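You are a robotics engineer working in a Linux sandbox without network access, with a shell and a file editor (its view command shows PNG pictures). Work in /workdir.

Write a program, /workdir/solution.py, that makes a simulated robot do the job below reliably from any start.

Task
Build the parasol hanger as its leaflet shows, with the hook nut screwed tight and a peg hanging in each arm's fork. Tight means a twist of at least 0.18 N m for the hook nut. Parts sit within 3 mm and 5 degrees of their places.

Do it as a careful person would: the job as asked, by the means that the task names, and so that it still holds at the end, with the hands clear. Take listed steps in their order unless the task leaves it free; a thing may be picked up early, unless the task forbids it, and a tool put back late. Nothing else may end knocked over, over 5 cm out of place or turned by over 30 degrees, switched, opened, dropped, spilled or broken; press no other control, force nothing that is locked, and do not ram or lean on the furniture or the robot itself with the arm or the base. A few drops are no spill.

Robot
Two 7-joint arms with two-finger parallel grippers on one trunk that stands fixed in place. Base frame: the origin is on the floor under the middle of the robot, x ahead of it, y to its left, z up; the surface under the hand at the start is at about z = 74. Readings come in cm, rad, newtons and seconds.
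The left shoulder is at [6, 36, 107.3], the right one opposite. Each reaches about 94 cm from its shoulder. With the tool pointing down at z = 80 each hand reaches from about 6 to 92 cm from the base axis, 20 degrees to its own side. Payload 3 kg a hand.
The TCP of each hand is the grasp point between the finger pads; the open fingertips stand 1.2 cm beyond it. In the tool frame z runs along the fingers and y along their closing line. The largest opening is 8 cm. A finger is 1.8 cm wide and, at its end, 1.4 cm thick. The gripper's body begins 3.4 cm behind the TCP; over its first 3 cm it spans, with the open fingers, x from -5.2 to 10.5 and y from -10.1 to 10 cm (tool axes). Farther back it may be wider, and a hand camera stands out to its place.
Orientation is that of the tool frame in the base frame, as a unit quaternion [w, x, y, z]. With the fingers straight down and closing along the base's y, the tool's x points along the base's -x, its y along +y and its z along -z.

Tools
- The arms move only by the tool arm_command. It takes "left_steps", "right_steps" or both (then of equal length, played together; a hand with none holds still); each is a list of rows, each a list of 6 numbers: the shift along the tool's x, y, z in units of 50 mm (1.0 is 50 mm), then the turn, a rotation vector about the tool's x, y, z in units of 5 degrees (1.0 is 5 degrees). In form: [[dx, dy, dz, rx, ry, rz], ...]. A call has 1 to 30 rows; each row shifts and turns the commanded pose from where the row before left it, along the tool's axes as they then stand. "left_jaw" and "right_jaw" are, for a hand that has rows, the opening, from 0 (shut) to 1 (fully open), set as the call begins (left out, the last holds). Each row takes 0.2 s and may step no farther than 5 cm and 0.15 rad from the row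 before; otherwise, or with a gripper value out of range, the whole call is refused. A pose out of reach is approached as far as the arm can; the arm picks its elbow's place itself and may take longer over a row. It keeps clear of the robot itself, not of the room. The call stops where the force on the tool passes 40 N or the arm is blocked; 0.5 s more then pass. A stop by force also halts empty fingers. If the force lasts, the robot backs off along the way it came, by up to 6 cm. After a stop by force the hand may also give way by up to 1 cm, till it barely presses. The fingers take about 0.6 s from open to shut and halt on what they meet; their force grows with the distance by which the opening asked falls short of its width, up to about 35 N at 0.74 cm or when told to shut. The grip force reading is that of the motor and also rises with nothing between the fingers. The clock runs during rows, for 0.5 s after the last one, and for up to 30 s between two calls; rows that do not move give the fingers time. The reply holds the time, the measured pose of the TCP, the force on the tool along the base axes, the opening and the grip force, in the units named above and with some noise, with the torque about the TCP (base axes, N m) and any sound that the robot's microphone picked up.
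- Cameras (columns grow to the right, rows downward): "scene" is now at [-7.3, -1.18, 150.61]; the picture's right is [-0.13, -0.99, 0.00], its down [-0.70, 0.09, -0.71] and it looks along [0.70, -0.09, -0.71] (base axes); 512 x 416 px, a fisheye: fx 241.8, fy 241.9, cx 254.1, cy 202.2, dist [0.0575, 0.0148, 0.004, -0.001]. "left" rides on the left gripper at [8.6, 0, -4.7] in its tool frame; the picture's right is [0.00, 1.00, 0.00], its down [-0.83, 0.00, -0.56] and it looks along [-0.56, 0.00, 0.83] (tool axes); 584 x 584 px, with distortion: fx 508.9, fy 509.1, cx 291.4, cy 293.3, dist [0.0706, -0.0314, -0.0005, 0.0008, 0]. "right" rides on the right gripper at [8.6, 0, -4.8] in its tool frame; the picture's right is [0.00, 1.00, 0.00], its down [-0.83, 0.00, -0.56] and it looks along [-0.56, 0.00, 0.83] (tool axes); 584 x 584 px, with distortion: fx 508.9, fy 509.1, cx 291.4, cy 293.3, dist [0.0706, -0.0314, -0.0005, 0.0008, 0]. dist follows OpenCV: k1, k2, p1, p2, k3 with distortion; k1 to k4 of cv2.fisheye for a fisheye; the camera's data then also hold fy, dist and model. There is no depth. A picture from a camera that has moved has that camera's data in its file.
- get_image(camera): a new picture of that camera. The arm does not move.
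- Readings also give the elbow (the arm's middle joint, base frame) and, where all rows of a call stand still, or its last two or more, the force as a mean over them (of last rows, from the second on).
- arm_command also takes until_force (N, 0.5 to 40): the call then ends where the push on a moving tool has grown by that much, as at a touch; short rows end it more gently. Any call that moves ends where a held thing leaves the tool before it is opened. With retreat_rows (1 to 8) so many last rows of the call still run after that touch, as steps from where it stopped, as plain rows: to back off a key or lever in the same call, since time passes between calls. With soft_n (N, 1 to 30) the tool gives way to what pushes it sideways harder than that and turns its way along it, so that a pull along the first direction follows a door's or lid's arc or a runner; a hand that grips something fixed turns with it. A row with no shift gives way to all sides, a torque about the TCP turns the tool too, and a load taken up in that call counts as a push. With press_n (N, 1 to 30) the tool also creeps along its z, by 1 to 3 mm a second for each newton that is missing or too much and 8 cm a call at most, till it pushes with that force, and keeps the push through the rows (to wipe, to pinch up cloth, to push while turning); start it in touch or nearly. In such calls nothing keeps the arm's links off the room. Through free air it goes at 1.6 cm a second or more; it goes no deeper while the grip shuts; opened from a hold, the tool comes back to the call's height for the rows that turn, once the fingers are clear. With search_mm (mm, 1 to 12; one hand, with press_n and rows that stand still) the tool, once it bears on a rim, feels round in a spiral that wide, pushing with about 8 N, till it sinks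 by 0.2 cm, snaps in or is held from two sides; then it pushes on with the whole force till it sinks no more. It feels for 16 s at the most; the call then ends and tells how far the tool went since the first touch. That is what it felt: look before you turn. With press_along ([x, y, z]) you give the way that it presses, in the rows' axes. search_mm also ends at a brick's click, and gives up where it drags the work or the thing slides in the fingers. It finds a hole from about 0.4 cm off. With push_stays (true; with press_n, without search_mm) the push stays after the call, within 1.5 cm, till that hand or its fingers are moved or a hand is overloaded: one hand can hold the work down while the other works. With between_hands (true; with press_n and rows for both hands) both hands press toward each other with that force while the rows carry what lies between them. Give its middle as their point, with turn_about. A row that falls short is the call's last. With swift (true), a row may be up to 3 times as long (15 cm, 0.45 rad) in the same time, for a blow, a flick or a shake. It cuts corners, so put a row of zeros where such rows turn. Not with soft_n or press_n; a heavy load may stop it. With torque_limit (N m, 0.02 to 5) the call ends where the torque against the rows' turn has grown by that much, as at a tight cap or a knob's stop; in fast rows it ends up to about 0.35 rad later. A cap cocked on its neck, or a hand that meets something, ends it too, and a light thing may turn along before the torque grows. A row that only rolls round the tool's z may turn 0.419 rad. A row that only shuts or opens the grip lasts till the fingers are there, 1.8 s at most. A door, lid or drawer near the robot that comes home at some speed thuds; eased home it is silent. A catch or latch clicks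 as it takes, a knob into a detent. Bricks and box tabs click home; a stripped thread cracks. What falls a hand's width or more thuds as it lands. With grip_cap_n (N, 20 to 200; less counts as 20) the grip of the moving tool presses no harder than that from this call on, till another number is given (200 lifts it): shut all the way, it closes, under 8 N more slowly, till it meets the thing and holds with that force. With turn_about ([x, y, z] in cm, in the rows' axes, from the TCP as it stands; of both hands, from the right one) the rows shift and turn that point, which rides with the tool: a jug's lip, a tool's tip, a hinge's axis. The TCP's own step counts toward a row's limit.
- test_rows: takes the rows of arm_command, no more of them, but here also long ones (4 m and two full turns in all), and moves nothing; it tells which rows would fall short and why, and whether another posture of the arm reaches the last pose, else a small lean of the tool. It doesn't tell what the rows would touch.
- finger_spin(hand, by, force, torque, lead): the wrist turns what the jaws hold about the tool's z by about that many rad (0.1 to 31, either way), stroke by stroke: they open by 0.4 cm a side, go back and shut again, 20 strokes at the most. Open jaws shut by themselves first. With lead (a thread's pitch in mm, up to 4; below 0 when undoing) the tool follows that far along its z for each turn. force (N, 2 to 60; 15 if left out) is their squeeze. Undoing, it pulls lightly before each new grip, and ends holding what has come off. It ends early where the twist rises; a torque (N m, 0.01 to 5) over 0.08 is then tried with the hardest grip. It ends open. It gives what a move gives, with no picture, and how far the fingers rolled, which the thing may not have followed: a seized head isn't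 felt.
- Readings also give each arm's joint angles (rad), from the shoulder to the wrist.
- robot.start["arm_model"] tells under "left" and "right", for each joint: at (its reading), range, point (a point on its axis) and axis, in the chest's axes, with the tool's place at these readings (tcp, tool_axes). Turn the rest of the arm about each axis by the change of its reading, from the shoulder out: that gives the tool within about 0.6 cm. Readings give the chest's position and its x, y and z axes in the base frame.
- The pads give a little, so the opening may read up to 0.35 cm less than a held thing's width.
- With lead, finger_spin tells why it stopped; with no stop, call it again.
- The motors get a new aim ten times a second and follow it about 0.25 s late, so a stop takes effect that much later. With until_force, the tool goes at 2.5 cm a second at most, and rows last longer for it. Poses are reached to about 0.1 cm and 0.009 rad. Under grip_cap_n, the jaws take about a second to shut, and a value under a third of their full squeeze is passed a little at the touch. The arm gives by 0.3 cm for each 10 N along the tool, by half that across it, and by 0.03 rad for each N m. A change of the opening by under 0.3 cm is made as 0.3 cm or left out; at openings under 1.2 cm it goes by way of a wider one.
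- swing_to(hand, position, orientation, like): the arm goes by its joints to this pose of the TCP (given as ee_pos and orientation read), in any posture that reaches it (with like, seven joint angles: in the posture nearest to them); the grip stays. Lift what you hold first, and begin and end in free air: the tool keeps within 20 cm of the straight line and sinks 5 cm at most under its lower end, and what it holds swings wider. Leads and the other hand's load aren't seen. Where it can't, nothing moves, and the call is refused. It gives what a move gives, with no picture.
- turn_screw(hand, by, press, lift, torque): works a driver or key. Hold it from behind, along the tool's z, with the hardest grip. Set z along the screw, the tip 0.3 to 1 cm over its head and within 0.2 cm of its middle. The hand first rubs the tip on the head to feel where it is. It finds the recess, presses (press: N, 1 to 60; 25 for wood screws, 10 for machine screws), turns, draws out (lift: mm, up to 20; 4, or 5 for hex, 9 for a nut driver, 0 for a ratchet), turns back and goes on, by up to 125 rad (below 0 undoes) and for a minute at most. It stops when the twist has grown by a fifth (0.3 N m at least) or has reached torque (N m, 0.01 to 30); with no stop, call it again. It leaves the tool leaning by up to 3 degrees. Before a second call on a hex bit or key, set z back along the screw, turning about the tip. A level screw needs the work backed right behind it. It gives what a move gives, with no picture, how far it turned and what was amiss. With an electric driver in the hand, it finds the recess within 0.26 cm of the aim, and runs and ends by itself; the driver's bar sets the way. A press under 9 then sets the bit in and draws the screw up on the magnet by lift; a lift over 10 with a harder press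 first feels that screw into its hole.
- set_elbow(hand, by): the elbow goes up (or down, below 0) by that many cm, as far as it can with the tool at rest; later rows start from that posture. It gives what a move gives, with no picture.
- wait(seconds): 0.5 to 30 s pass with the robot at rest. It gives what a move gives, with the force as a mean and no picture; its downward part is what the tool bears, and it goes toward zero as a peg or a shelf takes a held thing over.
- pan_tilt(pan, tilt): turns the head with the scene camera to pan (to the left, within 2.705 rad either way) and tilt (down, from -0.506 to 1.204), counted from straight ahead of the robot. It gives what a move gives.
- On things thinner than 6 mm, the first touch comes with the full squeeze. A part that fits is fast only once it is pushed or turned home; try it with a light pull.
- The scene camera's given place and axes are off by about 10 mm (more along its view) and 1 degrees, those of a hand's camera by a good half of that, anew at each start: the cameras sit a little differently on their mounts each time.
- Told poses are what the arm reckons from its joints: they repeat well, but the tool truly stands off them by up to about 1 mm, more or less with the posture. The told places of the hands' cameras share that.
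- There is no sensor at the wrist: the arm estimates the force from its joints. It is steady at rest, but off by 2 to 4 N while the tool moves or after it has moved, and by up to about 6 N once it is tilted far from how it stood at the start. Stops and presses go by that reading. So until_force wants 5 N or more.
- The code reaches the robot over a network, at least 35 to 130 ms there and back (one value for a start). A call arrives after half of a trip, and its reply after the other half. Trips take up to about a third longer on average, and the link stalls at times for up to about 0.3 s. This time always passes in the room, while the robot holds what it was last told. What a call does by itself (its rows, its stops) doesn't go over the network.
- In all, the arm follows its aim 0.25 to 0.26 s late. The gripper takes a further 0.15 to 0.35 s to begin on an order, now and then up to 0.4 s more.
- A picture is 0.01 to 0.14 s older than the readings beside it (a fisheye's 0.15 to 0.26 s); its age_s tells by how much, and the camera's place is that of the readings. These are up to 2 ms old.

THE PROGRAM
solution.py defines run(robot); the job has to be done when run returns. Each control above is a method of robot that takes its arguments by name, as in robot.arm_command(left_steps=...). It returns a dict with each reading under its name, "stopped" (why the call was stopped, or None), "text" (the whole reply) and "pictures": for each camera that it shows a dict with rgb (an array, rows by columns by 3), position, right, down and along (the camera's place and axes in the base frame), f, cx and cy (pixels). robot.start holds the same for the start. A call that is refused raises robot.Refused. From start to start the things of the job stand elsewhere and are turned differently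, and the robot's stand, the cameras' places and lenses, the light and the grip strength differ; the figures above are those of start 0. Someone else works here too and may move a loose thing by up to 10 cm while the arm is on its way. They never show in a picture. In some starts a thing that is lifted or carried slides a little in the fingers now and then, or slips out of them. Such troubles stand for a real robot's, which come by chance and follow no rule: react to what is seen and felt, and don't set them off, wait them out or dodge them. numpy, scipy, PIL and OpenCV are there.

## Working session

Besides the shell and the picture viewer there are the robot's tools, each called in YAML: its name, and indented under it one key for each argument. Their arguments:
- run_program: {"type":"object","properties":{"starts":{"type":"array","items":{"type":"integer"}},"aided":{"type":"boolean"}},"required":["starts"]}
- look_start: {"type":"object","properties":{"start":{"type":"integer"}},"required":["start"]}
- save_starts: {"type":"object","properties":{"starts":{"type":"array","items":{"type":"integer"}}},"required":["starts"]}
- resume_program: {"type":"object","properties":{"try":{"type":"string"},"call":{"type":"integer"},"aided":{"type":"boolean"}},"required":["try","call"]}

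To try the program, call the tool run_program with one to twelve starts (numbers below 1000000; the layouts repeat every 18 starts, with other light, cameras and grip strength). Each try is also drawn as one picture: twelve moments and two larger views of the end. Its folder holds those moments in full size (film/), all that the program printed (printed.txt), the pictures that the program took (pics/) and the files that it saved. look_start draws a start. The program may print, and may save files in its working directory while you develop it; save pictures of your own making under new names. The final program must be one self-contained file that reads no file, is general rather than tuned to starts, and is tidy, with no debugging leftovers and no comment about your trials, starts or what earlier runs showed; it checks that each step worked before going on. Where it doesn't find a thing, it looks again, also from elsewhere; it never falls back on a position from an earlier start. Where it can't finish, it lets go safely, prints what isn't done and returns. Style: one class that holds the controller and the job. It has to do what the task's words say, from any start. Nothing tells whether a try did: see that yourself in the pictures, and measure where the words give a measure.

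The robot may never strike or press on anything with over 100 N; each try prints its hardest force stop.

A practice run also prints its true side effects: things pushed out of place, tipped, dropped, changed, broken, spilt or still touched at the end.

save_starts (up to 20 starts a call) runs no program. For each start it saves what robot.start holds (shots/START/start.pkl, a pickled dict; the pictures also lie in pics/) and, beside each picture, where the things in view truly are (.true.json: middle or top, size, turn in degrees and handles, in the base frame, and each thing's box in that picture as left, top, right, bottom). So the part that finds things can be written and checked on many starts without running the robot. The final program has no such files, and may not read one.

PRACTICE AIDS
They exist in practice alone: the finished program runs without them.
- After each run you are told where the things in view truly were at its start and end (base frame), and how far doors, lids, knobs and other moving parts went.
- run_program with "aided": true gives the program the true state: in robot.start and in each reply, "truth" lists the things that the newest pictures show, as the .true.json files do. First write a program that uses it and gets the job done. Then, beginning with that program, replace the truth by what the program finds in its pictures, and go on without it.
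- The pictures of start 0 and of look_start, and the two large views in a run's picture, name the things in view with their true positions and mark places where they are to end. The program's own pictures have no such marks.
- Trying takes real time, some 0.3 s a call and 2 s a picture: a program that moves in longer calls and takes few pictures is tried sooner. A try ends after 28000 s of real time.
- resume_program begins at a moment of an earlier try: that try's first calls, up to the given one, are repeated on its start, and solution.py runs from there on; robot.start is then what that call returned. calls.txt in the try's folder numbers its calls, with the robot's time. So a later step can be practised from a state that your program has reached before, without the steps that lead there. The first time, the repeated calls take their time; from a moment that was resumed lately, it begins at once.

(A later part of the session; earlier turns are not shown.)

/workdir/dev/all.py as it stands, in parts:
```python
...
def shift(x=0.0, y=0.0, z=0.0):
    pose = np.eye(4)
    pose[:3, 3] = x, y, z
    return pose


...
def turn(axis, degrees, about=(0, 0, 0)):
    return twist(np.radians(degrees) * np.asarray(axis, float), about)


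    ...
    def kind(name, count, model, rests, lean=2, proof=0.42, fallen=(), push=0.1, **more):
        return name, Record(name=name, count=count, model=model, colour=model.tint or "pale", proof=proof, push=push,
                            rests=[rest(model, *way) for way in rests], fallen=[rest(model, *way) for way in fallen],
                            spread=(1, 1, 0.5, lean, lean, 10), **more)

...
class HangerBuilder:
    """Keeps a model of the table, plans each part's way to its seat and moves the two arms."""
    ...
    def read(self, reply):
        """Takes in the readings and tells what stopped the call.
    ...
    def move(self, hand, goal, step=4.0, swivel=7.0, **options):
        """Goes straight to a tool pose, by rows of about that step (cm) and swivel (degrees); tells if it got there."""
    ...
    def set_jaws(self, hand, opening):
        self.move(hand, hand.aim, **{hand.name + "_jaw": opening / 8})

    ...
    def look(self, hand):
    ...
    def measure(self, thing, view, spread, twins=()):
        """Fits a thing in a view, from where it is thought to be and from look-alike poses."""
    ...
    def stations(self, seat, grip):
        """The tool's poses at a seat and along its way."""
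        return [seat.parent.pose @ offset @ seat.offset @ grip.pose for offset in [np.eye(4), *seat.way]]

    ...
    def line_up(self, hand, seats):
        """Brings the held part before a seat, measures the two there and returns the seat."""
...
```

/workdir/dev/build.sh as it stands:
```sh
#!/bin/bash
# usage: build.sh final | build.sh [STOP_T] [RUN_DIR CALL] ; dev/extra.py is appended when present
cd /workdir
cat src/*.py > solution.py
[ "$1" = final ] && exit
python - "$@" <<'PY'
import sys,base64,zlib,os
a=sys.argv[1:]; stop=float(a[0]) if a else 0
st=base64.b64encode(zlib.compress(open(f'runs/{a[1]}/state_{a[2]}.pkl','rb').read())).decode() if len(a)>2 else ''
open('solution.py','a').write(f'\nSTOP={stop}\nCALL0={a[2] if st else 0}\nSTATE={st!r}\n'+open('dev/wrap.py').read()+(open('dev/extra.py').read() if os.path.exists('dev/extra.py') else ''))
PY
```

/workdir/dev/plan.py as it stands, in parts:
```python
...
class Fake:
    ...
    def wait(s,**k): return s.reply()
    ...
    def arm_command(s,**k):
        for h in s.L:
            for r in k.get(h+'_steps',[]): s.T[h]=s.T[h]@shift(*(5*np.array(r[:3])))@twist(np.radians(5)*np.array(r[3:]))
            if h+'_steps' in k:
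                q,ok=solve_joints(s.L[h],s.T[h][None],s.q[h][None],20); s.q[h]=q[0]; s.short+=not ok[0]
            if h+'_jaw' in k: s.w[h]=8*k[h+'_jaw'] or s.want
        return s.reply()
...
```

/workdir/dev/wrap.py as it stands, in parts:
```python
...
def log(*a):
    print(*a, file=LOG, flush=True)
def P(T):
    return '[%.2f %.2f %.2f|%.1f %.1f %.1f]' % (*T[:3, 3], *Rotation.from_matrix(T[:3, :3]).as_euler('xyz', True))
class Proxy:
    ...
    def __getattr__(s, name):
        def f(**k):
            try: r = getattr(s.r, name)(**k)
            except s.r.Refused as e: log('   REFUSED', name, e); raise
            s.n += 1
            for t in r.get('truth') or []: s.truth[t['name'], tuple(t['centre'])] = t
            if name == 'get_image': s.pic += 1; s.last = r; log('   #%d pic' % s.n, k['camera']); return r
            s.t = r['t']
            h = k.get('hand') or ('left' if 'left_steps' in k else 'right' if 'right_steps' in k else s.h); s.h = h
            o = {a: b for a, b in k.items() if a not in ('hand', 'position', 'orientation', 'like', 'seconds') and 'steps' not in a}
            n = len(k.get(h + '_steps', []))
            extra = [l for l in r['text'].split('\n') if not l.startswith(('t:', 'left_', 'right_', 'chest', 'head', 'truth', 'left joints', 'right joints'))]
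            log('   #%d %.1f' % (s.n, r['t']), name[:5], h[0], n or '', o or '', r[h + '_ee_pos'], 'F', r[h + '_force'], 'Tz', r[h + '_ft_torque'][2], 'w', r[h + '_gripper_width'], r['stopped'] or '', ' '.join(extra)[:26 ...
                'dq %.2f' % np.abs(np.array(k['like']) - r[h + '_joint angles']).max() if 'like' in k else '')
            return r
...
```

View /workdir/runs/016_start14/film.png

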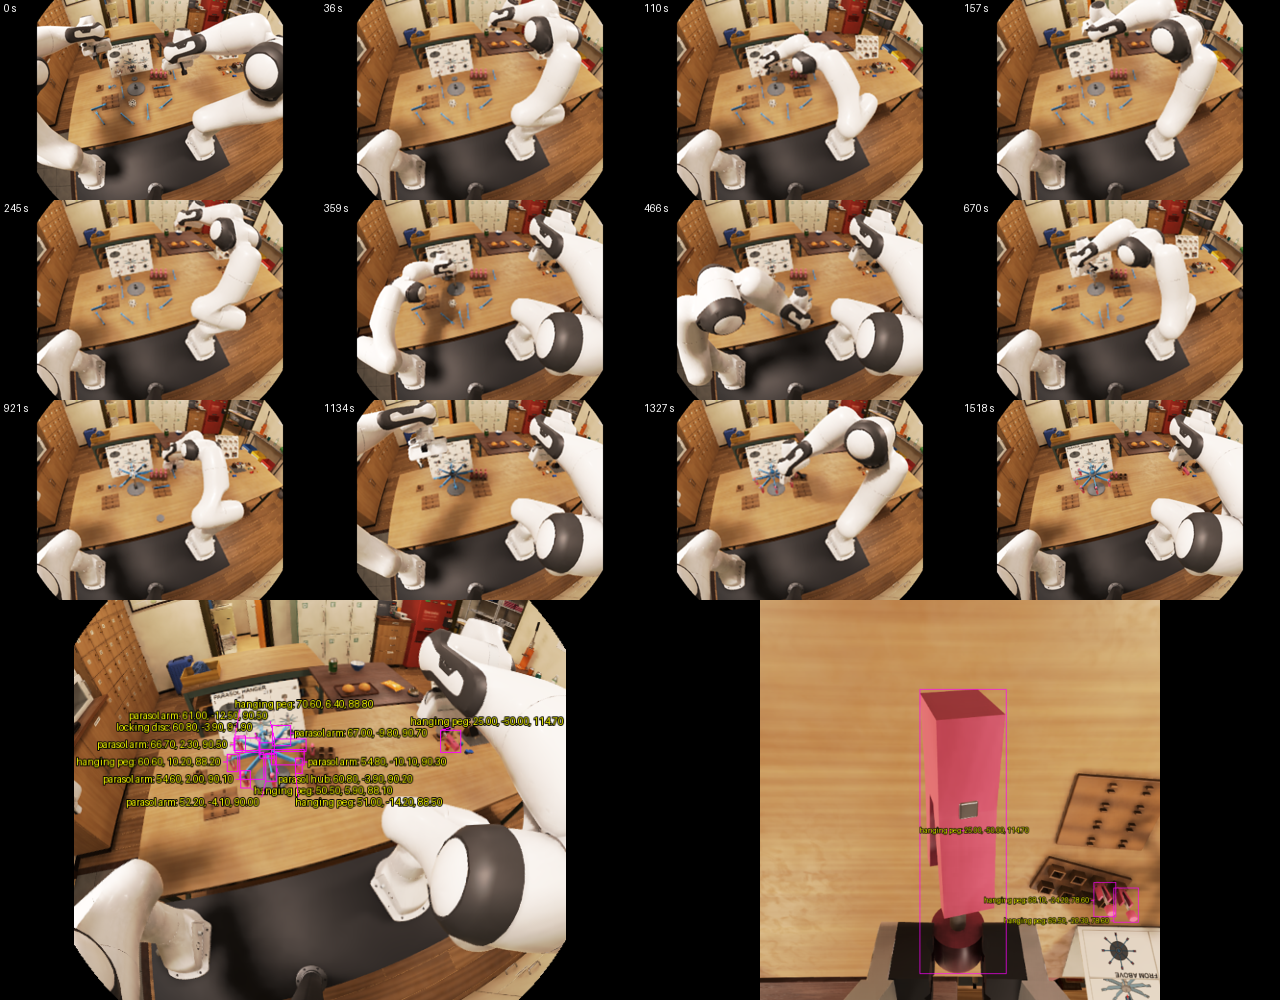

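```bash
cd /workdir; sed -e 's/stops so far.*N *//' runs/016_start14/log.txt | cut -c1-200 | sed -n '/#848 /,$p' | grep -v "wait\|pic \|plan(" | head -70; cat dev/pics.py | head -30; python dev/pics.py 016_start14 692 697 716 721 837 842 850 855
```

```text
   #848 1427.8 arm_c r 4  [78.62, -3.53, 97.24] F [-0.6, -0.9, -0.1] Tz -0.07 w 1.33  
 = measure_load peg[78.28 -3.64 89.13|-0.4 -0.1 0.5] -> fit[78.33 -3.51 89.12|-0.3 -0.5 -0.4] sup 0.66 n360 sd [0.05 0.01 0.03 0.12 0.29 0.45] 0.1s
 = measure arm[62.31 -3.72 89.40|-0.4 -0.3 0.4] -> fit[62.42 -3.68 89.54|-0.8 0.1 0.6] sup 0.76 n41 sd [0.22 0.03 0.15 1.4  1.17 0.18] 0.2s
 = line_up right -> seat[75.13 -3.60 85.18|-0.8 0.1 0.6] 0.5s
   #851 1431.7 arm_c r 9 {'until_force': 8} [77.97, -3.41, 93.96] F [3.9, -1.4, 1.7] Tz 0.09 w 1.33  
   #852 1433.5 arm_c r 6 {'until_force': 8} [75.69, -3.46, 93.98] F [4.1, -1.0, -0.1] Tz 0.03 w 1.33  
   #853 1434.7 arm_c r 3 {'until_force': 8} [75.49, -3.42, 93.33] F [0.2, -1.4, -0.6] Tz 0.13 w 1.33  
 = measure_load peg[75.05 -3.58 85.27|-0.9 0.3 0.5] -> fit[80.28 -2.94 87.42|9.4 -44.1 -9.2] sup 0.61 n484 sd [0.04 0.01 0.03 0.24 0.46 0.27] 0.4s
   #856 1437.2 arm_c r 2  [75.5, -3.42, 93.88] F [-0.1, -0.5, 0.5] Tz 0.0 w 1.33  
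   #857 1438.8 arm_c r 5  [77.85, -3.37, 93.86] F [-1.3, -2.1, 0.0] Tz 0.16 w 1.33  
   #858 1440.8 arm_c r 7  [78.83, -3.3, 97.26] F [-0.6, -0.6, -0.2] Tz -0.02 w 1.33  
   #859 1443.5 swing r   [62.19, -27.41, 102.7] F [0.3, -0.7, -0.7] Tz -0.09 w 1.33  dq 0.02
   #860 1445.7 arm_c r 4  [61.38, -22.36, 96.6] F [-0.7, -1.4, -0.6] Tz -0.04 w 1.33  
 = measure_load peg[61.15 -21.52 89.01|-0.2 -0.0 -89.5] -> fit[61.40 -21.15 88.75|1.0 2.3 -88.9] sup 0.53 n485 sd [0.04 0.01 0.03 0.24 0.46 0.29] 2.8s
 = measure arm[60.96 -5.48 89.36|-0.1 -0.0 -89.5] -> fit[60.87 -5.10 89.57|0.9 0.4 -89.1] sup 0.58 n81 sd [0.03 0.24 0.05 0.38 0.68 0.25] 0.2s
 = line_up right -> seat[61.13 -17.78 85.12|0.9 0.4 -89.1] 3.2s
   #863 1452.3 arm_c r 9 {'until_force': 8} [61.3, -21.24, 93.6] F [-0.3, -3.2, 0.1] Tz -0.07 w 1.33  
   #864 1454.1 arm_c r 6 {'until_force': 8} [61.32, -19.12, 93.64] F [0.3, -8.4, 0.0] Tz -0.2 w 1.33  
   #865 1455.3 arm_c r 3 {'until_force': 8} [61.37, -19.11, 93.15] F [-0.3, -7.7, -0.1] Tz -0.17 w 1.33  
 = measure_load peg[61.36 -18.24 85.28|1.3 -0.0 -89.2] -> fit[62.40 -21.50 86.37|12.4 -28.8 -96.1] sup 0.37 n474 sd [0.03 0.01 0.03 0.31 1.28 0.25] 3.4s
   #868 1460.9 arm_c r 2  [61.26, -18.72, 93.57] F [-0.7, -1.4, -2.3] Tz -0.19 w 1.33  
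   #869 1463.3 arm_c r 5  [61.31, -20.92, 93.59] F [-0.1, -1.1, -1.6] Tz -0.16 w 1.33  
   #870 1465.2 arm_c r 7  [61.2, -21.91, 96.9] F [-0.6, -1.5, -0.7] Tz -0.3 w 1.33  
   #871 1466.9 swing r   [62.43, -25.94, 97.68] F [0.5, -0.8, -2.2] Tz -0.1 w 1.33  dq 0.01
   #872 1467.9 arm_c r 2  [61.34, -22.38, 96.3] F [-0.8, -0.8, -1.5] Tz -0.26 w 1.33  
 = measure_load peg[61.08 -21.16 89.12|0.9 0.2 -89.0] -> fit[61.62 -23.47 89.41|4.2 -19.5 -89.8] sup 0.59 n476 sd [0.01 0.01 0.01 0.23 0.22 0.09] 2.4s
 = measure arm[60.87 -5.10 89.57|0.9 0.4 -89.1] -> fit[60.93 -5.42 89.47|0.8 0.9 -88.1] sup 0.42 n121 sd [0.03 0.17 0.03 0.42 0.74 0.26] 0.3s
 = line_up right -> seat[61.41 -18.06 84.91|0.8 0.9 -88.1] 2.9s
   #875 1474.5 arm_c r 11 {'until_force': 8} [61.76, -21.65, 92.32] F [-0.8, -0.3, -2.5] Tz -0.29 w 1.33  
   #876 1476.3 arm_c r 6 {'until_force': 8} [61.76, -20.55, 92.24] F [-0.2, -1.3, -2.8] Tz -0.31 w 1.33 stopped in row 6 (right hand): the force on the tool changed by as much as was asked; the comman
 = measure_load peg[61.41 -19.25 85.56|0.9 1.1 -88.0] -> fit[61.54 -19.15 85.54|0.8 1.4 -88.0] sup 0.67 n466 sd [0.01 0.01 0.01 0.21 0.23 0.08] 0.1s
   #879 1478.9 arm_c r 3  [61.67, -19.45, 92.4] F [-0.7, -2.7, -0.4] Tz -0.46 w 1.33  
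   #880 1480.5 arm_c r 5  [61.75, -21.65, 92.42] F [-0.1, -1.2, -2.8] Tz -0.31 w 1.33  
   #881 1482.5 arm_c r 7  [61.68, -22.79, 95.71] F [-1.0, -1.8, -2.7] Tz -0.42 w 1.33  
!!! Mishap: the peg does not go in
CHECKPOINT 881
> put_aside right
!!! Mishap: there is no place to put the peg down
CHECKPOINT 881
> put_aside right
!!! Mishap: there is no place to put the peg down
CHECKPOINT 881
> put_aside right
!!! Mishap: there is no place to put the peg down
CHECKPOINT 881
> put_aside right
!!! Mishap: there is no place to put the peg down
CHECKPOINT 881
> put_aside right
!!! Mishap: there is no place to put the peg down
CHECKPOINT 881
> put_aside right
!!! Mishap: there is no place to put the peg down
CHECKPOINT 881
> put_aside right
!!! Mishap: there is no place to put the peg down
CHECKPOINT 881
> put_aside right
!!! Mishap: there is no place to put the peg down
CHECKPOINT 881
> put_aside right
!!! Mishap: there is no place to put the peg down
CHECKPOINT 881
> put_aside right
!!! Mishap: there is no place to put the peg down
CHECKPOINT 881
> put_aside right
!!! Mishap: there is no place to put the peg down
CHECKPOINT 881
> put_aside right
"""pics.py RUN CALL... : the look pictures at these calls, upright"""
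exec(open('/workdir/dev/util.py').read()); import os
d=dump_of(sys.argv[1]); ims=[]
for v in d['views']:
    if str(v['call']) in sys.argv[2:]:
        im=np.ascontiguousarray(cv2.imdecode(v['pic']['rgb'],1)[::-1,::-1,::-1]); im=cv2.resize(im,(int(os.environ.get('S',450)),)*2,interpolation=cv2.INTER_AREA)
        cv2.putText(im,str(v['call']),(5,20),0,.6,(0,255,255),2); ims.append(im)
sheet(ims,'/workdir/v/a.png',min(len(ims),int(os.environ.get('C',4))))
```

View /workdir/v/a.png

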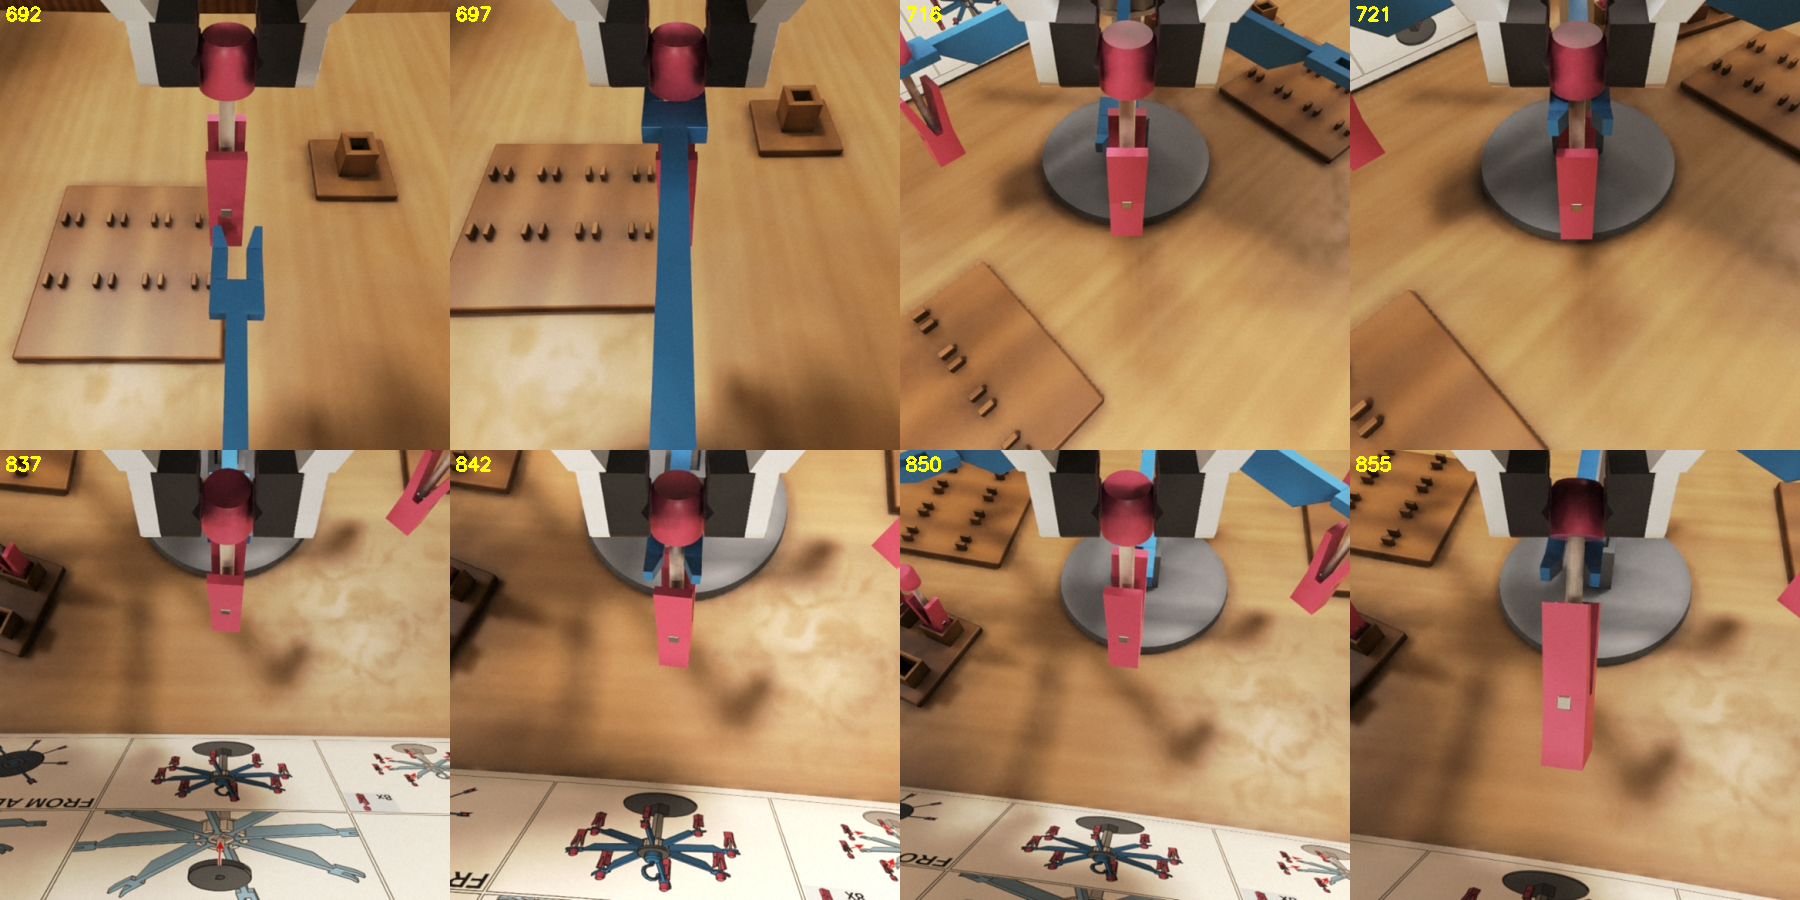

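```bash
cd /workdir; cat > dev/extra.py <<'EOF'
def roll(b, hand, deg, dz=0.0, swivel=20, **o):
    n = int(abs(deg) / swivel + 0.99)
    hand.aim = hand.aim @ shift(z=dz) @ turn(Z, deg)
    r = b.robot.arm_command(**{hand.name + '_steps': [[0, 0, dz / 5 / n, 0, 0, deg / 5 / n]] * n}, **o)
    s = b.read(r)
    log('      q7 %.2f' % hand.joints[6], P(hand.pose), r[hand.name + '_ft_torque'])
    return s
def peek(b, hand, thing):
    v = b.look(hand)
    r = b.measure(thing, v, (0.3, 0.3, 0.3, 2, 2, 10))
    log('   TRUTH', [(t['name'], t['centre'], t.get('yaw_deg', t.get('turn'))) for t in b.robot.last['truth'] if 'nut' in t['name'] or 'disc' in t['name'] or 'foot' in t['name'] or 'hub' in t['name']])
_ins = HangerBuilder.insert
def _insert(b, hand, seats):
    thing = hand.held
    if thing.kind.name != 'nut': return _ins(b, hand, seats)
    thing.seat = seat = b.line_up(hand, seats)
    home, *way = b.stations(seat, hand.grip)
    log('HOME', P(home))
    b.move(hand, way[0], 0.4, until_force=8)
    b.move(hand, home, 0.15, until_force=7)
    peek(b, hand, thing)
    log('AT', P(hand.pose), b.robot.last['truth'][0])
    for k in range(24):
        s = roll(b, hand, 180, 0.0625 + 0.15 * (k == 0), 6, torque_limit=0.3)
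        if s: break
        hand.held = None
        b.set_jaws(hand, 5.2)
        roll(b, hand, -180, -0.15 * (k == 0))
        b.set_jaws(hand, 0)
        if k % 3 == 0: peek(b, hand, thing)
    peek(b, hand, thing)
    for k in range(24):
        s = roll(b, hand, 2, swivel=1)
        r = b.robot.wait(seconds=0.5); log('   static', r[hand.name + '_ft_torque'])
        if k % 6 == 5: peek(b, hand, thing)
        if abs(r[hand.name + '_ft_torque'][2]) > 1.5: break
    b.set_jaws(hand, 5.2)
    b.move(hand, shift(z=5) @ hand.aim)
    peek(b, hand, thing)
    raise KeyboardInterrupt
HangerBuilder.insert = _insert
EOF
sed -i "s/' '.join(extra)\[:260\]/__import__('re').sub(r'stops so far: \\\\d+, the hardest at \\\\d+ N', '', ' '.join(extra))[:260]/" dev/wrap.py; grep -n "stops so far" dev/wrap.py | cut -c1-50
dev/build.sh 0 015_start14 590
```

```text
25:            log('   #%d %.1f' % (s.n, r['t']), 
```

resume_program:
  try: "runs/015_start14"
  call: 590
  aided: true

```text
start 14: the program ran to its end; ended at 1241 s after 132 calls; force stops 0; side effects: none; picture: runs/017_start14/film.png
truly, at the start (base frame, cm): parasol post middle [70.4, 7.7, 83.1], turned 153.0 degrees; parasol hub middle [46.0, 1.3, 75.2], turned -1.0 degrees; locking disc middle [73.9, -4.6, 74.4], turned -9.0 degrees; parasol arm middle [39.6, 28.4, 75.1], turned 29.0 degrees; hanging peg middle [69.5, -20.3, 78.6], turned -108.0 degrees; parasol arm middle [33.3, 7.1, 75.1], turned -144.0 degrees; hanging peg middle [68.1, -24.2, 78.6], turned -108.0 degrees; parasol arm middle [49.4, 29.0, 75.8], turned -86.0 degrees; hanging peg middle [66.8, -28.2, 78.6], turned -108.0 degrees; parasol arm middle [58.9, 8.0, 75.1], turned -177.0 degrees; hanging peg middle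 [65.5, -32.2, 78.6], turned -108.0 degrees; parasol arm middle [35.1, -8.6, 75.1], turned 170.0 degrees; hanging peg middle [73.6, -21.6, 78.6], turned -108.0 degrees; parasol arm middle [38.4, -23.6, 75.1], turned 119.0 degrees; hanging peg middle [72.3, -25.6, 78.6], turned -108.0 degrees; parasol arm middle [55.1, -25.7, 75.9], turned -95.0 degrees
truly, at the end (base frame, cm): parasol post middle [61.0, -3.9, 84.3], turned -3.0 degrees; parasol hub middle [61.0, -3.9, 90.2], turned -94.0 degrees; locking disc middle [61.0, -3.8, 91.8], turned -137.0 degrees; parasol arm middle [67.5, 1.6, 90.5], turned 40.0 degrees; parasol arm middle [55.4, 2.7, 90.5], turned 130.0 degrees; parasol arm middle [54.4, -9.4, 90.5], turned -140.0 degrees; hanging peg middle [66.8, -28.2, 78.6], turned -108.0 degrees; parasol arm middle [69.5, -4.6, 90.5], turned -5.0 degrees; hanging peg middle [65.5, -32.2, 78.6], turned -108.0 degrees; parasol arm middle [66.5, -10.4, 90.5], turned -50.0 degrees; parasol arm middle [60.2, -12.4, 90.5], turned -95.0 degrees; parasol arm middle [52.4, -3.1, 90.5], turned 175.0 degrees; parasol arm middle [61.7, 4.6, 90.5], turned 85.0 degrees; hook nut middle [61.0, -3.9, 95.9], turned -68.0 degrees; parasol foot middle [61.0, -3.9, 76.5], turned -95.0 degrees; parasol leaflet middle [91.9, -4.0, 87.3], turned -90.0 degrees
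KeyboardInterrupt
```

```bash
cd /workdir; sed -n '/^HOME/,$p' runs/017_start14/log.txt | grep -v "wait\|pic " | cut -c1-250 | head -220
```

```text
HOME [60.93 -3.76 98.36|179.4 -1.8 -17.6]
   #618 1068.3 arm_c r 6 {'until_force': 8} [60.92, -3.71, 99.82] F [-0.5, -0.8, 0.2] Tz 0.13 w 0.65   
   #619 1071.0 arm_c r 11 {'until_force': 7} [60.95, -3.69, 99.0] F [-1.3, -1.7, 0.2] Tz 0.13 w 0.65 stopped in row 10 (right hand): the force on the tool changed by as much as was asked; the commanded pose now lies on the row's line, as far along as
 = measure nut[60.90 -3.84 92.88|1.4 1.1 162.8] -> fit[60.88 -3.67 92.89|0.9 -0.3 162.6] sup 0.52 n386 sd [0.03 0.01 0.03 0.21 0.23 0.59] 0.5s
   TRUTH [('parasol hub', [60.8, -3.8, 90.2], None), ('locking disc', [60.8, -3.8, 91.9], None), ('hook nut', [60.8, -3.7, 96.4], None), ('parasol foot', [61.0, -4.0, 76.5], None)]
AT [61.04 -3.62 99.01|179.1 -1.5 -17.3] {'name': 'parasol post', 'centre': [60.9, -3.9, 84.3], 'size': [3.2, 3.2, 18.2], 'yaw': 0.0, 'tilt': 1, 'foot_top_z': [75.2, 93.5]}
   #622 1079.2 arm_c r 30 {'torque_limit': 0.3} [60.98, -3.66, 98.93] F [-0.4, -0.7, 1.5] Tz 0.03 w 0.65   
      q7 0.75 [60.98 -3.66 98.93|-179.1 2.1 162.4] [-0.2, -0.01, 0.03]
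   #623 1081.2 arm_c r 1 {'right_jaw': 0.65} [60.98, -3.67, 98.9] F [0.1, -0.2, -1.0] Tz -0.04 w 5.24   
   #624 1083.6 arm_c r 9  [60.89, -3.77, 98.83] F [-0.3, 0.2, -0.4] Tz -0.06 w 5.24   
      q7 -2.28 [60.89 -3.77 98.83|179.4 -2.1 -17.0] [-0.12, 0.13, -0.06]
   #625 1085.0 arm_c r 1 {'right_jaw': 0.0} [60.96, -3.77, 98.9] F [-0.3, -1.1, 0.9] Tz -0.04 w 0.65   
 = measure nut[61.36 -3.82 92.82|-0.4 -2.8 -17.4] -> fit[61.20 -3.79 92.89|-0.6 0.4 -17.5] sup 0.52 n375 sd [0.03 0.01 0.03 0.18 0.24 0.51] 0.5s
   TRUTH [('parasol hub', [61.0, -3.9, 90.2], None), ('locking disc', [61.1, -3.8, 91.9], None), ('hook nut', [61.0, -3.8, 96.4], None), ('parasol foot', [61.0, -4.0, 76.5], None)]
   #628 1094.3 arm_c r 30 {'torque_limit': 0.3} [60.99, -3.71, 98.85] F [-0.3, -0.2, 0.8] Tz 0.07 w 0.65   
      q7 0.75 [60.99 -3.71 98.85|-179.3 1.5 162.4] [-0.03, 0.25, 0.07]
   #629 1095.9 arm_c r 1 {'right_jaw': 0.65} [60.95, -3.7, 98.86] F [0.2, 0.4, 1.0] Tz 0.01 w 5.24   
   #630 1098.2 arm_c r 9  [60.91, -3.67, 98.9] F [-2.0, -0.7, -0.3] Tz -0.01 w 5.24   
      q7 -2.27 [60.91 -3.67 98.90|179.1 -2.0 -17.4] [0.03, -0.14, -0.01]
   #631 1099.8 arm_c r 1 {'right_jaw': 0.0} [60.93, -3.71, 98.89] F [-1.3, -0.9, -0.4] Tz -0.01 w 0.65   
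   #632 1106.4 arm_c r 30 {'torque_limit': 0.3} [60.92, -3.73, 98.83] F [-2.4, -0.1, -1.0] Tz 0.0 w 0.65   
      q7 0.75 [60.92 -3.73 98.83|-179.3 1.5 162.4] [0.07, 0.07, 0.0]
   #633 1107.8 arm_c r 1 {'right_jaw': 0.65} [60.96, -3.72, 98.88] F [-1.9, -0.3, -0.8] Tz -0.09 w 5.17   
   #634 1110.2 arm_c r 9  [60.93, -3.7, 98.89] F [-0.7, -0.7, -0.2] Tz -0.05 w 5.17   
      q7 -2.28 [60.93 -3.70 98.89|179.5 -1.8 -17.0] [0.09, -0.08, -0.05]
   #635 1111.7 arm_c r 1 {'right_jaw': 0.0} [60.95, -3.75, 98.88] F [-1.1, -1.3, 0.4] Tz -0.03 w 0.65   
   #636 1118.3 arm_c r 30 {'torque_limit': 0.3} [60.97, -3.73, 98.81] F [-1.0, -0.8, 0.0] Tz 0.03 w 0.63   
      q7 0.75 [60.97 -3.73 98.81|-179.2 1.5 162.4] [-0.07, 0.02, 0.03]
   #637 1119.7 arm_c r 1 {'right_jaw': 0.65} [60.94, -3.69, 98.81] F [-0.4, -0.9, -0.2] Tz -0.07 w 5.19   
   #638 1122.1 arm_c r 9  [60.98, -3.7, 98.9] F [0.1, -0.6, -1.7] Tz -0.05 w 5.19   
      q7 -2.28 [60.98 -3.70 98.90|179.5 -1.8 -17.1] [-0.05, 0.03, -0.05]
   #639 1123.5 arm_c r 1 {'right_jaw': 0.0} [60.97, -3.71, 98.88] F [-0.4, -0.9, -1.4] Tz 0.0 w 0.61   
 = measure nut[61.36 -3.82 92.82|-0.4 -2.8 -17.4] -> fit[61.35 -3.79 92.79|-0.9 -0.9 -17.7] sup 0.44 n379 sd [0.03 0.01 0.03 0.31 0.25 0.94] 0.5s
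   TRUTH [('parasol hub', [61.0, -3.8, 90.2], None), ('locking disc', [61.1, -3.8, 91.9], None), ('hook nut', [61.1, -3.8, 96.2], None), ('parasol foot', [61.0, -4.0, 76.5], None)]
   #642 1131.7 arm_c r 30 {'torque_limit': 0.3} [60.97, -3.75, 98.83] F [-1.1, -1.7, -0.9] Tz -0.01 w 0.61   
      q7 0.76 [60.97 -3.75 98.83|-179.2 1.6 162.4] [0.17, 0.01, -0.01]
   #643 1133.3 arm_c r 1 {'right_jaw': 0.65} [60.95, -3.74, 98.83] F [-1.2, -1.3, -1.0] Tz -0.06 w 5.25   
   #644 1135.7 arm_c r 9  [60.98, -3.72, 98.88] F [0.5, 0.1, 1.3] Tz 0.03 w 5.25   
      q7 -2.28 [60.98 -3.72 98.88|179.4 -1.7 -17.4] [-0.05, 0.25, 0.03]
   #645 1137.1 arm_c r 1 {'right_jaw': 0.0} [60.96, -3.69, 98.91] F [0.1, -0.3, 1.2] Tz 0.04 w 0.6   
   #646 1143.7 arm_c r 30 {'torque_limit': 0.3} [60.94, -3.69, 98.83] F [-1.7, -0.9, -0.6] Tz 0.12 w 0.6   
      q7 0.76 [60.94 -3.69 98.83|-179.1 1.8 162.5] [0.06, 0.22, 0.12]
   #647 1145.2 arm_c r 1 {'right_jaw': 0.65} [60.98, -3.73, 98.82] F [-0.7, -0.5, -0.9] Tz 0.08 w 5.17   
   #648 1147.6 arm_c r 9  [60.91, -3.71, 98.88] F [-1.3, -1.4, -0.2] Tz -0.1 w 5.17   
      q7 -2.27 [60.91 -3.71 98.88|179.2 -1.9 -17.2] [0.03, -0.05, -0.1]
   #649 1149.2 arm_c r 1 {'right_jaw': 0.0} [60.94, -3.73, 98.86] F [-0.8, -1.6, -0.2] Tz -0.06 w 0.61   
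   #650 1157.0 arm_c r 30 {'torque_limit': 0.3} [60.95, -3.72, 98.81] F [-0.3, -1.9, -0.6] Tz -0.14 w 0.61   
      q7 0.76 [60.95 -3.72 98.81|-179.3 1.7 162.3] [0.12, 0.16, -0.14]
   #651 1158.2 arm_c r 1 {'right_jaw': 0.65} [60.94, -3.68, 98.86] F [-1.3, -1.4, -0.9] Tz -0.17 w 5.21   
   #652 1160.7 arm_c r 9  [60.98, -3.77, 98.84] F [-0.9, -0.8, -0.3] Tz 0.08 w 5.21   
      q7 -2.27 [60.98 -3.77 98.84|179.4 -1.8 -17.5] [0.04, 0.02, 0.08]
   #653 1162.1 arm_c r 1 {'right_jaw': 0.0} [60.95, -3.68, 98.84] F [-0.5, -0.7, -0.4] Tz 0.11 w 0.6   
 = measure nut[61.36 -3.82 92.82|-0.4 -2.8 -17.4] -> fit[61.24 -3.72 92.43|-0.6 -3.7 -17.2] sup 0.41 n354 sd [0.04 0.02 0.04 0.29 0.3  0.99] 0.5s
   TRUTH [('parasol hub', [61.1, -3.8, 90.2], None), ('locking disc', [61.1, -3.8, 91.9], None), ('hook nut', [61.1, -3.8, 96.0], None), ('parasol foot', [61.0, -4.0, 76.5], None)]
   #656 1171.5 arm_c r 30 {'torque_limit': 0.3} [60.98, -3.77, 98.8] F [-0.1, -1.2, -1.0] Tz 0.06 w 0.6   
      q7 0.75 [60.98 -3.77 98.80|-179.4 1.7 162.6] [-0.05, 0.07, 0.06]
   #657 1173.6 arm_c r 1 {'right_jaw': 0.65} [60.96, -3.74, 98.83] F [0.3, -0.1, -0.5] Tz 0.01 w 5.16   
   #658 1176.0 arm_c r 9  [60.96, -3.66, 98.91] F [-0.4, -1.0, -0.3] Tz -0.02 w 5.16   
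      q7 -2.27 [60.96 -3.66 98.91|179.5 -1.8 -17.2] [0.07, -0.02, -0.02]
   #659 1177.8 arm_c r 1 {'right_jaw': 0.0} [60.92, -3.71, 98.85] F [-1.1, -0.7, -0.4] Tz 0.05 w 0.63   
   #660 1179.8 arm_c r 30 {'torque_limit': 0.3} [60.92, -3.74, 98.85] F [-2.0, -2.7, -0.4] Tz 0.14 w 0.63 stopped in row 5 (right hand): the torque grew by the amount asked; the commanded pose is now the measured one  stopped in row 5 (right hand): t
      q7 -1.88 [60.92 -3.74 98.85|180.0 -1.9 -41.0] [0.21, -0.09, 0.14]
 = measure nut[61.36 -3.82 92.82|-0.4 -2.8 -17.4] -> fit[61.18 -3.87 92.37|-2.8 -3.9 -15.8] sup 0.29 n412 sd [0.03 0.03 0.04 0.35 0.36 0.52] 0.3s
   TRUTH [('parasol hub', [61.0, -3.9, 90.2], None), ('locking disc', [61.1, -3.8, 91.8], None), ('hook nut', [61.1, -3.9, 95.9], None), ('parasol foot', [61.0, -4.0, 76.5], None)]
   #663 1182.3 arm_c r 2  [60.93, -3.79, 98.84] F [-0.9, -3.0, -0.4] Tz 0.27 w 0.61   
      q7 -1.86 [60.93 -3.79 98.84|180.0 -1.9 -42.3] [0.16, -0.01, 0.27]
   static [0.17, 0.02, 0.26]
   #665 1184.4 arm_c r 2  [60.93, -3.79, 98.84] F [-0.7, -2.5, -0.8] Tz 0.43 w 0.63   
      q7 -1.82 [60.93 -3.79 98.84|179.9 -1.9 -44.3] [0.09, 0.1, 0.43]
   static [0.1, 0.09, 0.38]
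   #667 1186.4 arm_c r 2  [60.93, -3.78, 98.84] F [-1.6, -3.9, -0.5] Tz 0.46 w 0.63   
      q7 -1.79 [60.93 -3.78 98.84|179.9 -1.9 -46.2] [0.02, 0.0, 0.46]
   static [0.07, 0.0, 0.4]
   #669 1188.5 arm_c r 2  [60.93, -3.76, 98.84] F [-2.0, -2.5, 0.0] Tz 0.42 w 0.63   
      q7 -1.76 [60.93 -3.76 98.84|179.9 -1.9 -48.1] [0.03, -0.12, 0.42]
   static [0.02, -0.12, 0.4]
   #671 1190.5 arm_c r 2  [60.93, -3.76, 98.84] F [-0.9, -2.6, -0.3] Tz 0.59 w 0.63   
      q7 -1.72 [60.93 -3.76 98.84|180.0 -1.8 -50.2] [-0.01, 0.04, 0.59]
   static [-0.01, 0.04, 0.55]
   #673 1192.6 arm_c r 2  [60.92, -3.81, 98.84] F [-0.4, -1.7, -0.5] Tz 0.61 w 0.63   
      q7 -1.70 [60.92 -3.81 98.84|-179.9 -1.8 -51.9] [-0.04, 0.11, 0.61]
   static [-0.03, 0.12, 0.56]
 = measure nut[61.36 -3.82 92.82|-0.4 -2.8 -17.4] -> fit[61.09 -3.89 92.35|-2.8 -2.2 -27.2] sup 0.29 n411 sd [0.03 0.04 0.04 0.41 0.29 0.71] 0.3s
   TRUTH [('parasol hub', [61.0, -3.9, 90.2], None), ('locking disc', [61.1, -3.8, 91.8], None), ('hook nut', [61.0, -3.9, 95.9], None), ('parasol foot', [61.0, -4.0, 76.5], None)]
   #677 1196.2 arm_c r 2  [60.92, -3.8, 98.84] F [-1.1, -2.7, -0.4] Tz 0.58 w 0.65   
      q7 -1.66 [60.92 -3.80 98.84|-179.8 -1.8 -54.0] [0.04, 0.06, 0.58]
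   static [0.02, 0.06, 0.51]
   #679 1198.2 arm_c r 2  [60.93, -3.8, 98.84] F [-2.1, -3.1, -0.9] Tz 0.62 w 0.65   
      q7 -1.63 [60.93 -3.80 98.84|-180.0 -1.8 -55.8] [0.07, 0.0, 0.62]
   static [0.06, -0.03, 0.58]
   #681 1200.3 arm_c r 2  [60.94, -3.77, 98.83] F [-1.6, -3.4, -0.5] Tz 0.61 w 0.65   
      q7 -1.59 [60.94 -3.77 98.83|-179.7 -1.8 -57.9] [0.02, 0.01, 0.61]
   static [0.0, 0.01, 0.54]
   #683 1202.3 arm_c r 2  [60.92, -3.79, 98.84] F [-1.8, -3.0, -0.2] Tz 0.65 w 0.65   
      q7 -1.57 [60.92 -3.79 98.84|-179.7 -1.8 -59.6] [0.04, -0.01, 0.65]
   static [0.02, -0.03, 0.57]
   #685 1204.4 arm_c r 2  [60.9, -3.8, 98.84] F [-1.2, -3.4, 0.6] Tz 0.71 w 0.65   
      q7 -1.53 [60.90 -3.80 98.84|-179.5 -1.7 -61.8] [0.05, 0.1, 0.71]
   static [0.02, 0.13, 0.65]
   #687 1206.4 arm_c r 2  [60.92, -3.78, 98.84] F [-1.3, -3.4, 0.1] Tz 0.79 w 0.66   
      q7 -1.50 [60.92 -3.78 98.84|-179.7 -1.8 -63.6] [0.05, 0.07, 0.79]
   static [0.06, 0.04, 0.73]
 = measure nut[61.36 -3.82 92.82|-0.4 -2.8 -17.4] -> fit[61.08 -3.97 92.36|-4.8 -2.1 -30.7] sup 0.29 n381 sd [0.02 0.04 0.04 0.42 0.27 0.98] 0.4s
   TRUTH [('parasol hub', [61.0, -3.9, 90.2], None), ('locking disc', [61.0, -3.8, 91.8], None), ('hook nut', [61.0, -3.9, 95.9], None), ('parasol foot', [61.0, -4.0, 76.5], None)]
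   #691 1210.1 arm_c r 2  [60.89, -3.79, 98.84] F [-1.0, -2.7, -0.7] Tz 0.85 w 0.68   
      q7 -1.46 [60.89 -3.79 98.84|-179.5 -1.7 -65.5] [-0.03, 0.08, 0.85]
   static [-0.02, 0.09, 0.76]
   #693 1212.1 arm_c r 2  [60.92, -3.77, 98.84] F [-2.3, -1.4, -0.7] Tz 0.79 w 0.69   
      q7 -1.44 [60.92 -3.77 98.84|-179.5 -1.7 -67.3] [0.05, 0.26, 0.79]
   static [-0.05, 0.05, 0.75]
   #695 1214.2 arm_c r 2  [60.88, -3.77, 98.84] F [-1.4, -1.9, -0.7] Tz 0.82 w 0.7   
      q7 -1.40 [60.88 -3.77 98.84|-179.1 -1.6 -69.2] [-0.07, 0.15, 0.82]
   static [-0.09, 0.13, 0.75]
   #697 1216.2 arm_c r 2  [60.93, -3.72, 98.83] F [-1.8, -1.4, -1.9] Tz 0.76 w 0.73   
      q7 -1.36 [60.93 -3.72 98.83|-179.5 -1.7 -71.5] [-0.22, 0.08, 0.76]
   static [-0.23, 0.09, 0.71]
   #699 1218.3 arm_c r 2  [60.94, -3.76, 98.83] F [-1.9, 0.4, -2.2] Tz 0.8 w 0.76   
      q7 -1.33 [60.94 -3.76 98.83|-179.4 -1.6 -73.2] [-0.22, 0.22, 0.8]
   static [-0.18, 0.21, 0.75]
   #701 1220.3 arm_c r 2  [60.91, -3.78, 98.84] F [-0.6, -0.1, -1.6] Tz 0.79 w 0.81   
      q7 -1.30 [60.91 -3.78 98.84|-179.4 -1.7 -75.2] [-0.21, 0.16, 0.79]
   static [-0.24, 0.15, 0.74]
 = measure nut[61.36 -3.82 92.82|-0.4 -2.8 -17.4] -> fit[61.06 -3.98 92.37|-5.3 -2.7 -20.8] sup 0.31 n313 sd [0.01 0.04 0.04 0.46 0.26 2.15] 0.3s
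   TRUTH [('parasol hub', [61.0, -3.9, 90.2], None), ('locking disc', [61.0, -3.8, 91.8], None), ('hook nut', [61.0, -3.9, 95.9], None), ('parasol foot', [61.0, -3.9, 76.5], None)]
   #705 1224.0 arm_c r 2  [60.91, -3.73, 98.85] F [-1.3, -1.3, -1.4] Tz 0.79 w 0.84   
      q7 -1.26 [60.91 -3.73 98.85|-179.1 -1.6 -77.7] [-0.05, 0.13, 0.79]
   static [-0.08, 0.11, 0.72]
   #707 1226.1 arm_c r 2  [60.92, -3.75, 98.85] F [-3.2, -1.1, -1.2] Tz 0.85 w 0.89   
      q7 -1.23 [60.92 -3.75 98.85|-178.9 -1.5 -79.5] [-0.03, 0.09, 0.85]
   static [-0.05, 0.07, 0.8]
   #709 1228.2 arm_c r 2  [60.89, -3.75, 98.85] F [-1.8, -1.4, -1.0] Tz 0.9 w 0.92   
      q7 -1.20 [60.89 -3.75 98.85|-179.2 -1.6 -81.4] [0.02, 0.09, 0.9]
   static [0.04, 0.08, 0.82]
   #711 1230.3 arm_c r 2  [60.9, -3.76, 98.85] F [-2.7, -1.3, -1.2] Tz 0.98 w 0.94   
      q7 -1.17 [60.90 -3.76 98.85|-178.9 -1.4 -83.2] [-0.06, -0.01, 0.98]
   static [-0.08, 0.0, 0.91]
   #713 1232.3 arm_c r 2  [60.88, -3.76, 98.85] F [-1.3, -0.7, -0.3] Tz 0.96 w 0.96   
      q7 -1.13 [60.88 -3.76 98.85|-179.1 -1.5 -85.1] [-0.1, 0.09, 0.96]
   static [-0.1, 0.1, 0.86]
   #715 1234.4 arm_c r 2  [60.89, -3.77, 98.86] F [-1.3, -0.4, 0.8] Tz 0.96 w 0.99   
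      q7 -1.09 [60.89 -3.77 98.86|-179.0 -1.4 -87.5] [-0.23, 0.08, 0.96]
   static [-0.15, 0.1, 0.86]
 = measure nut[61.36 -3.82 92.82|-0.4 -2.8 -17.4] -> fit[60.98 -3.98 92.38|-3.5 -0.9 -27.4] sup 0.34 n331 sd [0.01 0.05 0.04 0.79 0.31 3.2 ] 0.3s
   TRUTH [('parasol hub', [61.0, -3.9, 90.2], None), ('locking disc', [61.0, -3.8, 91.8], None), ('hook nut', [61.0, -3.9, 95.9], None), ('parasol foot', [61.0, -3.9, 76.5], None)]
   #719 1238.7 arm_c r 1 {'right_jaw': 0.65} [60.96, -3.7, 98.84] F [-1.3, -0.8, 0.9] Tz 0.01 w 5.24   
   #720 1239.7 arm_c r 2  [60.93, -3.71, 103.85] F [0.6, -0.1, -0.5] Tz -0.07 w 5.24   
 = measure nut[61.36 -3.82 92.82|-0.4 -2.8 -17.4] -> fit[61.03 -3.97 92.54|0.9 -1.2 -18.4] sup 0.27 n428 sd [0.01 0.06 0.09 0.45 0.22 2.31] 0.3s
   TRUTH [('parasol hub', [61.0, -3.9, 90.2], None), ('locking disc', [61.0, -3.8, 91.8], None), ('hook nut', [61.0, -3.9, 95.9], None), ('parasol foot', [61.0, -3.9, 76.5], None)]
Traceback (most recent call last):
  File "solution.py", line 1545, in run
    RESUME(b)
    ~~~~~~^^^
  File "solution.py", line 1554, in RESUME
    def RESUME(b): b.build()
                   ~~~~~~~^^
  File "solution.py", line 1435, in build
    if self.work():
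       ~~~~~~~~~^^
  File "solution.py", line 1527, in g
    return f(self, *a, **k)
  File "solution.py", line 1427, in work
    self.add(wanting[0])
    ~~~~~~~~^^^^^^^^^^^^
  File "solution.py", line 1496, in g
    r = f(self, *a, **k)
  File "solution.py", line 1400, in add
    self.insert(self.fetch(plan), seats)
    ~~~~~~~~~~~^^^^^^^^^^^^^^^^^^^^^^^^^
  File "solution.py", line 1594, in _insert
    raise KeyboardInterrupt
KeyboardInterrupt

END real 301 cpu 15
   leaflet[82.25 -3.95 74.07|-0.0 0.0 0.1] False False
   foot[60.93 -3.99 74.05|0.2 -0.1 90.6] False False
   post[60.94 -3.97 75.21|0.0 0.0 -179.8] True False
   arm[60.97 -2.58 89.46|0.6 0.2 88.7] True False
   arm[59.43 -4.04 89.48|0.2 -0.6 178.7] True False
   arm[59.85 -5.11 89.48|-0.2 -0.6 -136.3] True False
   arm[61.97 -5.16 89.46|-0.6 0.2 -46.3] True False
   arm[59.89 -2.99 89.47|0.6 -0.2 133.7] True False
   arm[62.43 -4.11 89.45|-0.2 0.6 -1.3] True False
   arm[60.90 -5.58 89.47|-0.6 -0.2 -91.3] True False
   arm[62.02 -3.04 89.45|0.2 0.6 43.7] True False
   nut[61.36 -3.82 92.82|-0.4 -2.8 -17.4] True False
   peg[73.59 -21.56 74.75|0.1 -0.1 72.1] False False
   peg[69.41 -20.20 74.73|-0.1 0.0 71.4] False False
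   peg[69.59 -33.49 74.75|-0.0 -0.2 69.9] False False
   peg[68.02 -24.22 74.73|0.4 0.6 72.2] False False
   peg[65.34 -32.13 74.75|0.7 0.3 69.9] False False
   peg[72.24 -25.61 74.76|0.1 0.6 70.2] False False
   peg[70.90 -29.52 74.78|0.3 -0.1 70.8] False False
   peg[66.69 -28.15 74.75|0.5 0.1 72.5] False False
   disc[60.91 -3.92 91.36|1.6 -0.4 -137.4] True False
   hub[60.93 -4.08 89.15|-0.2 0.6 -1.3] True False
```

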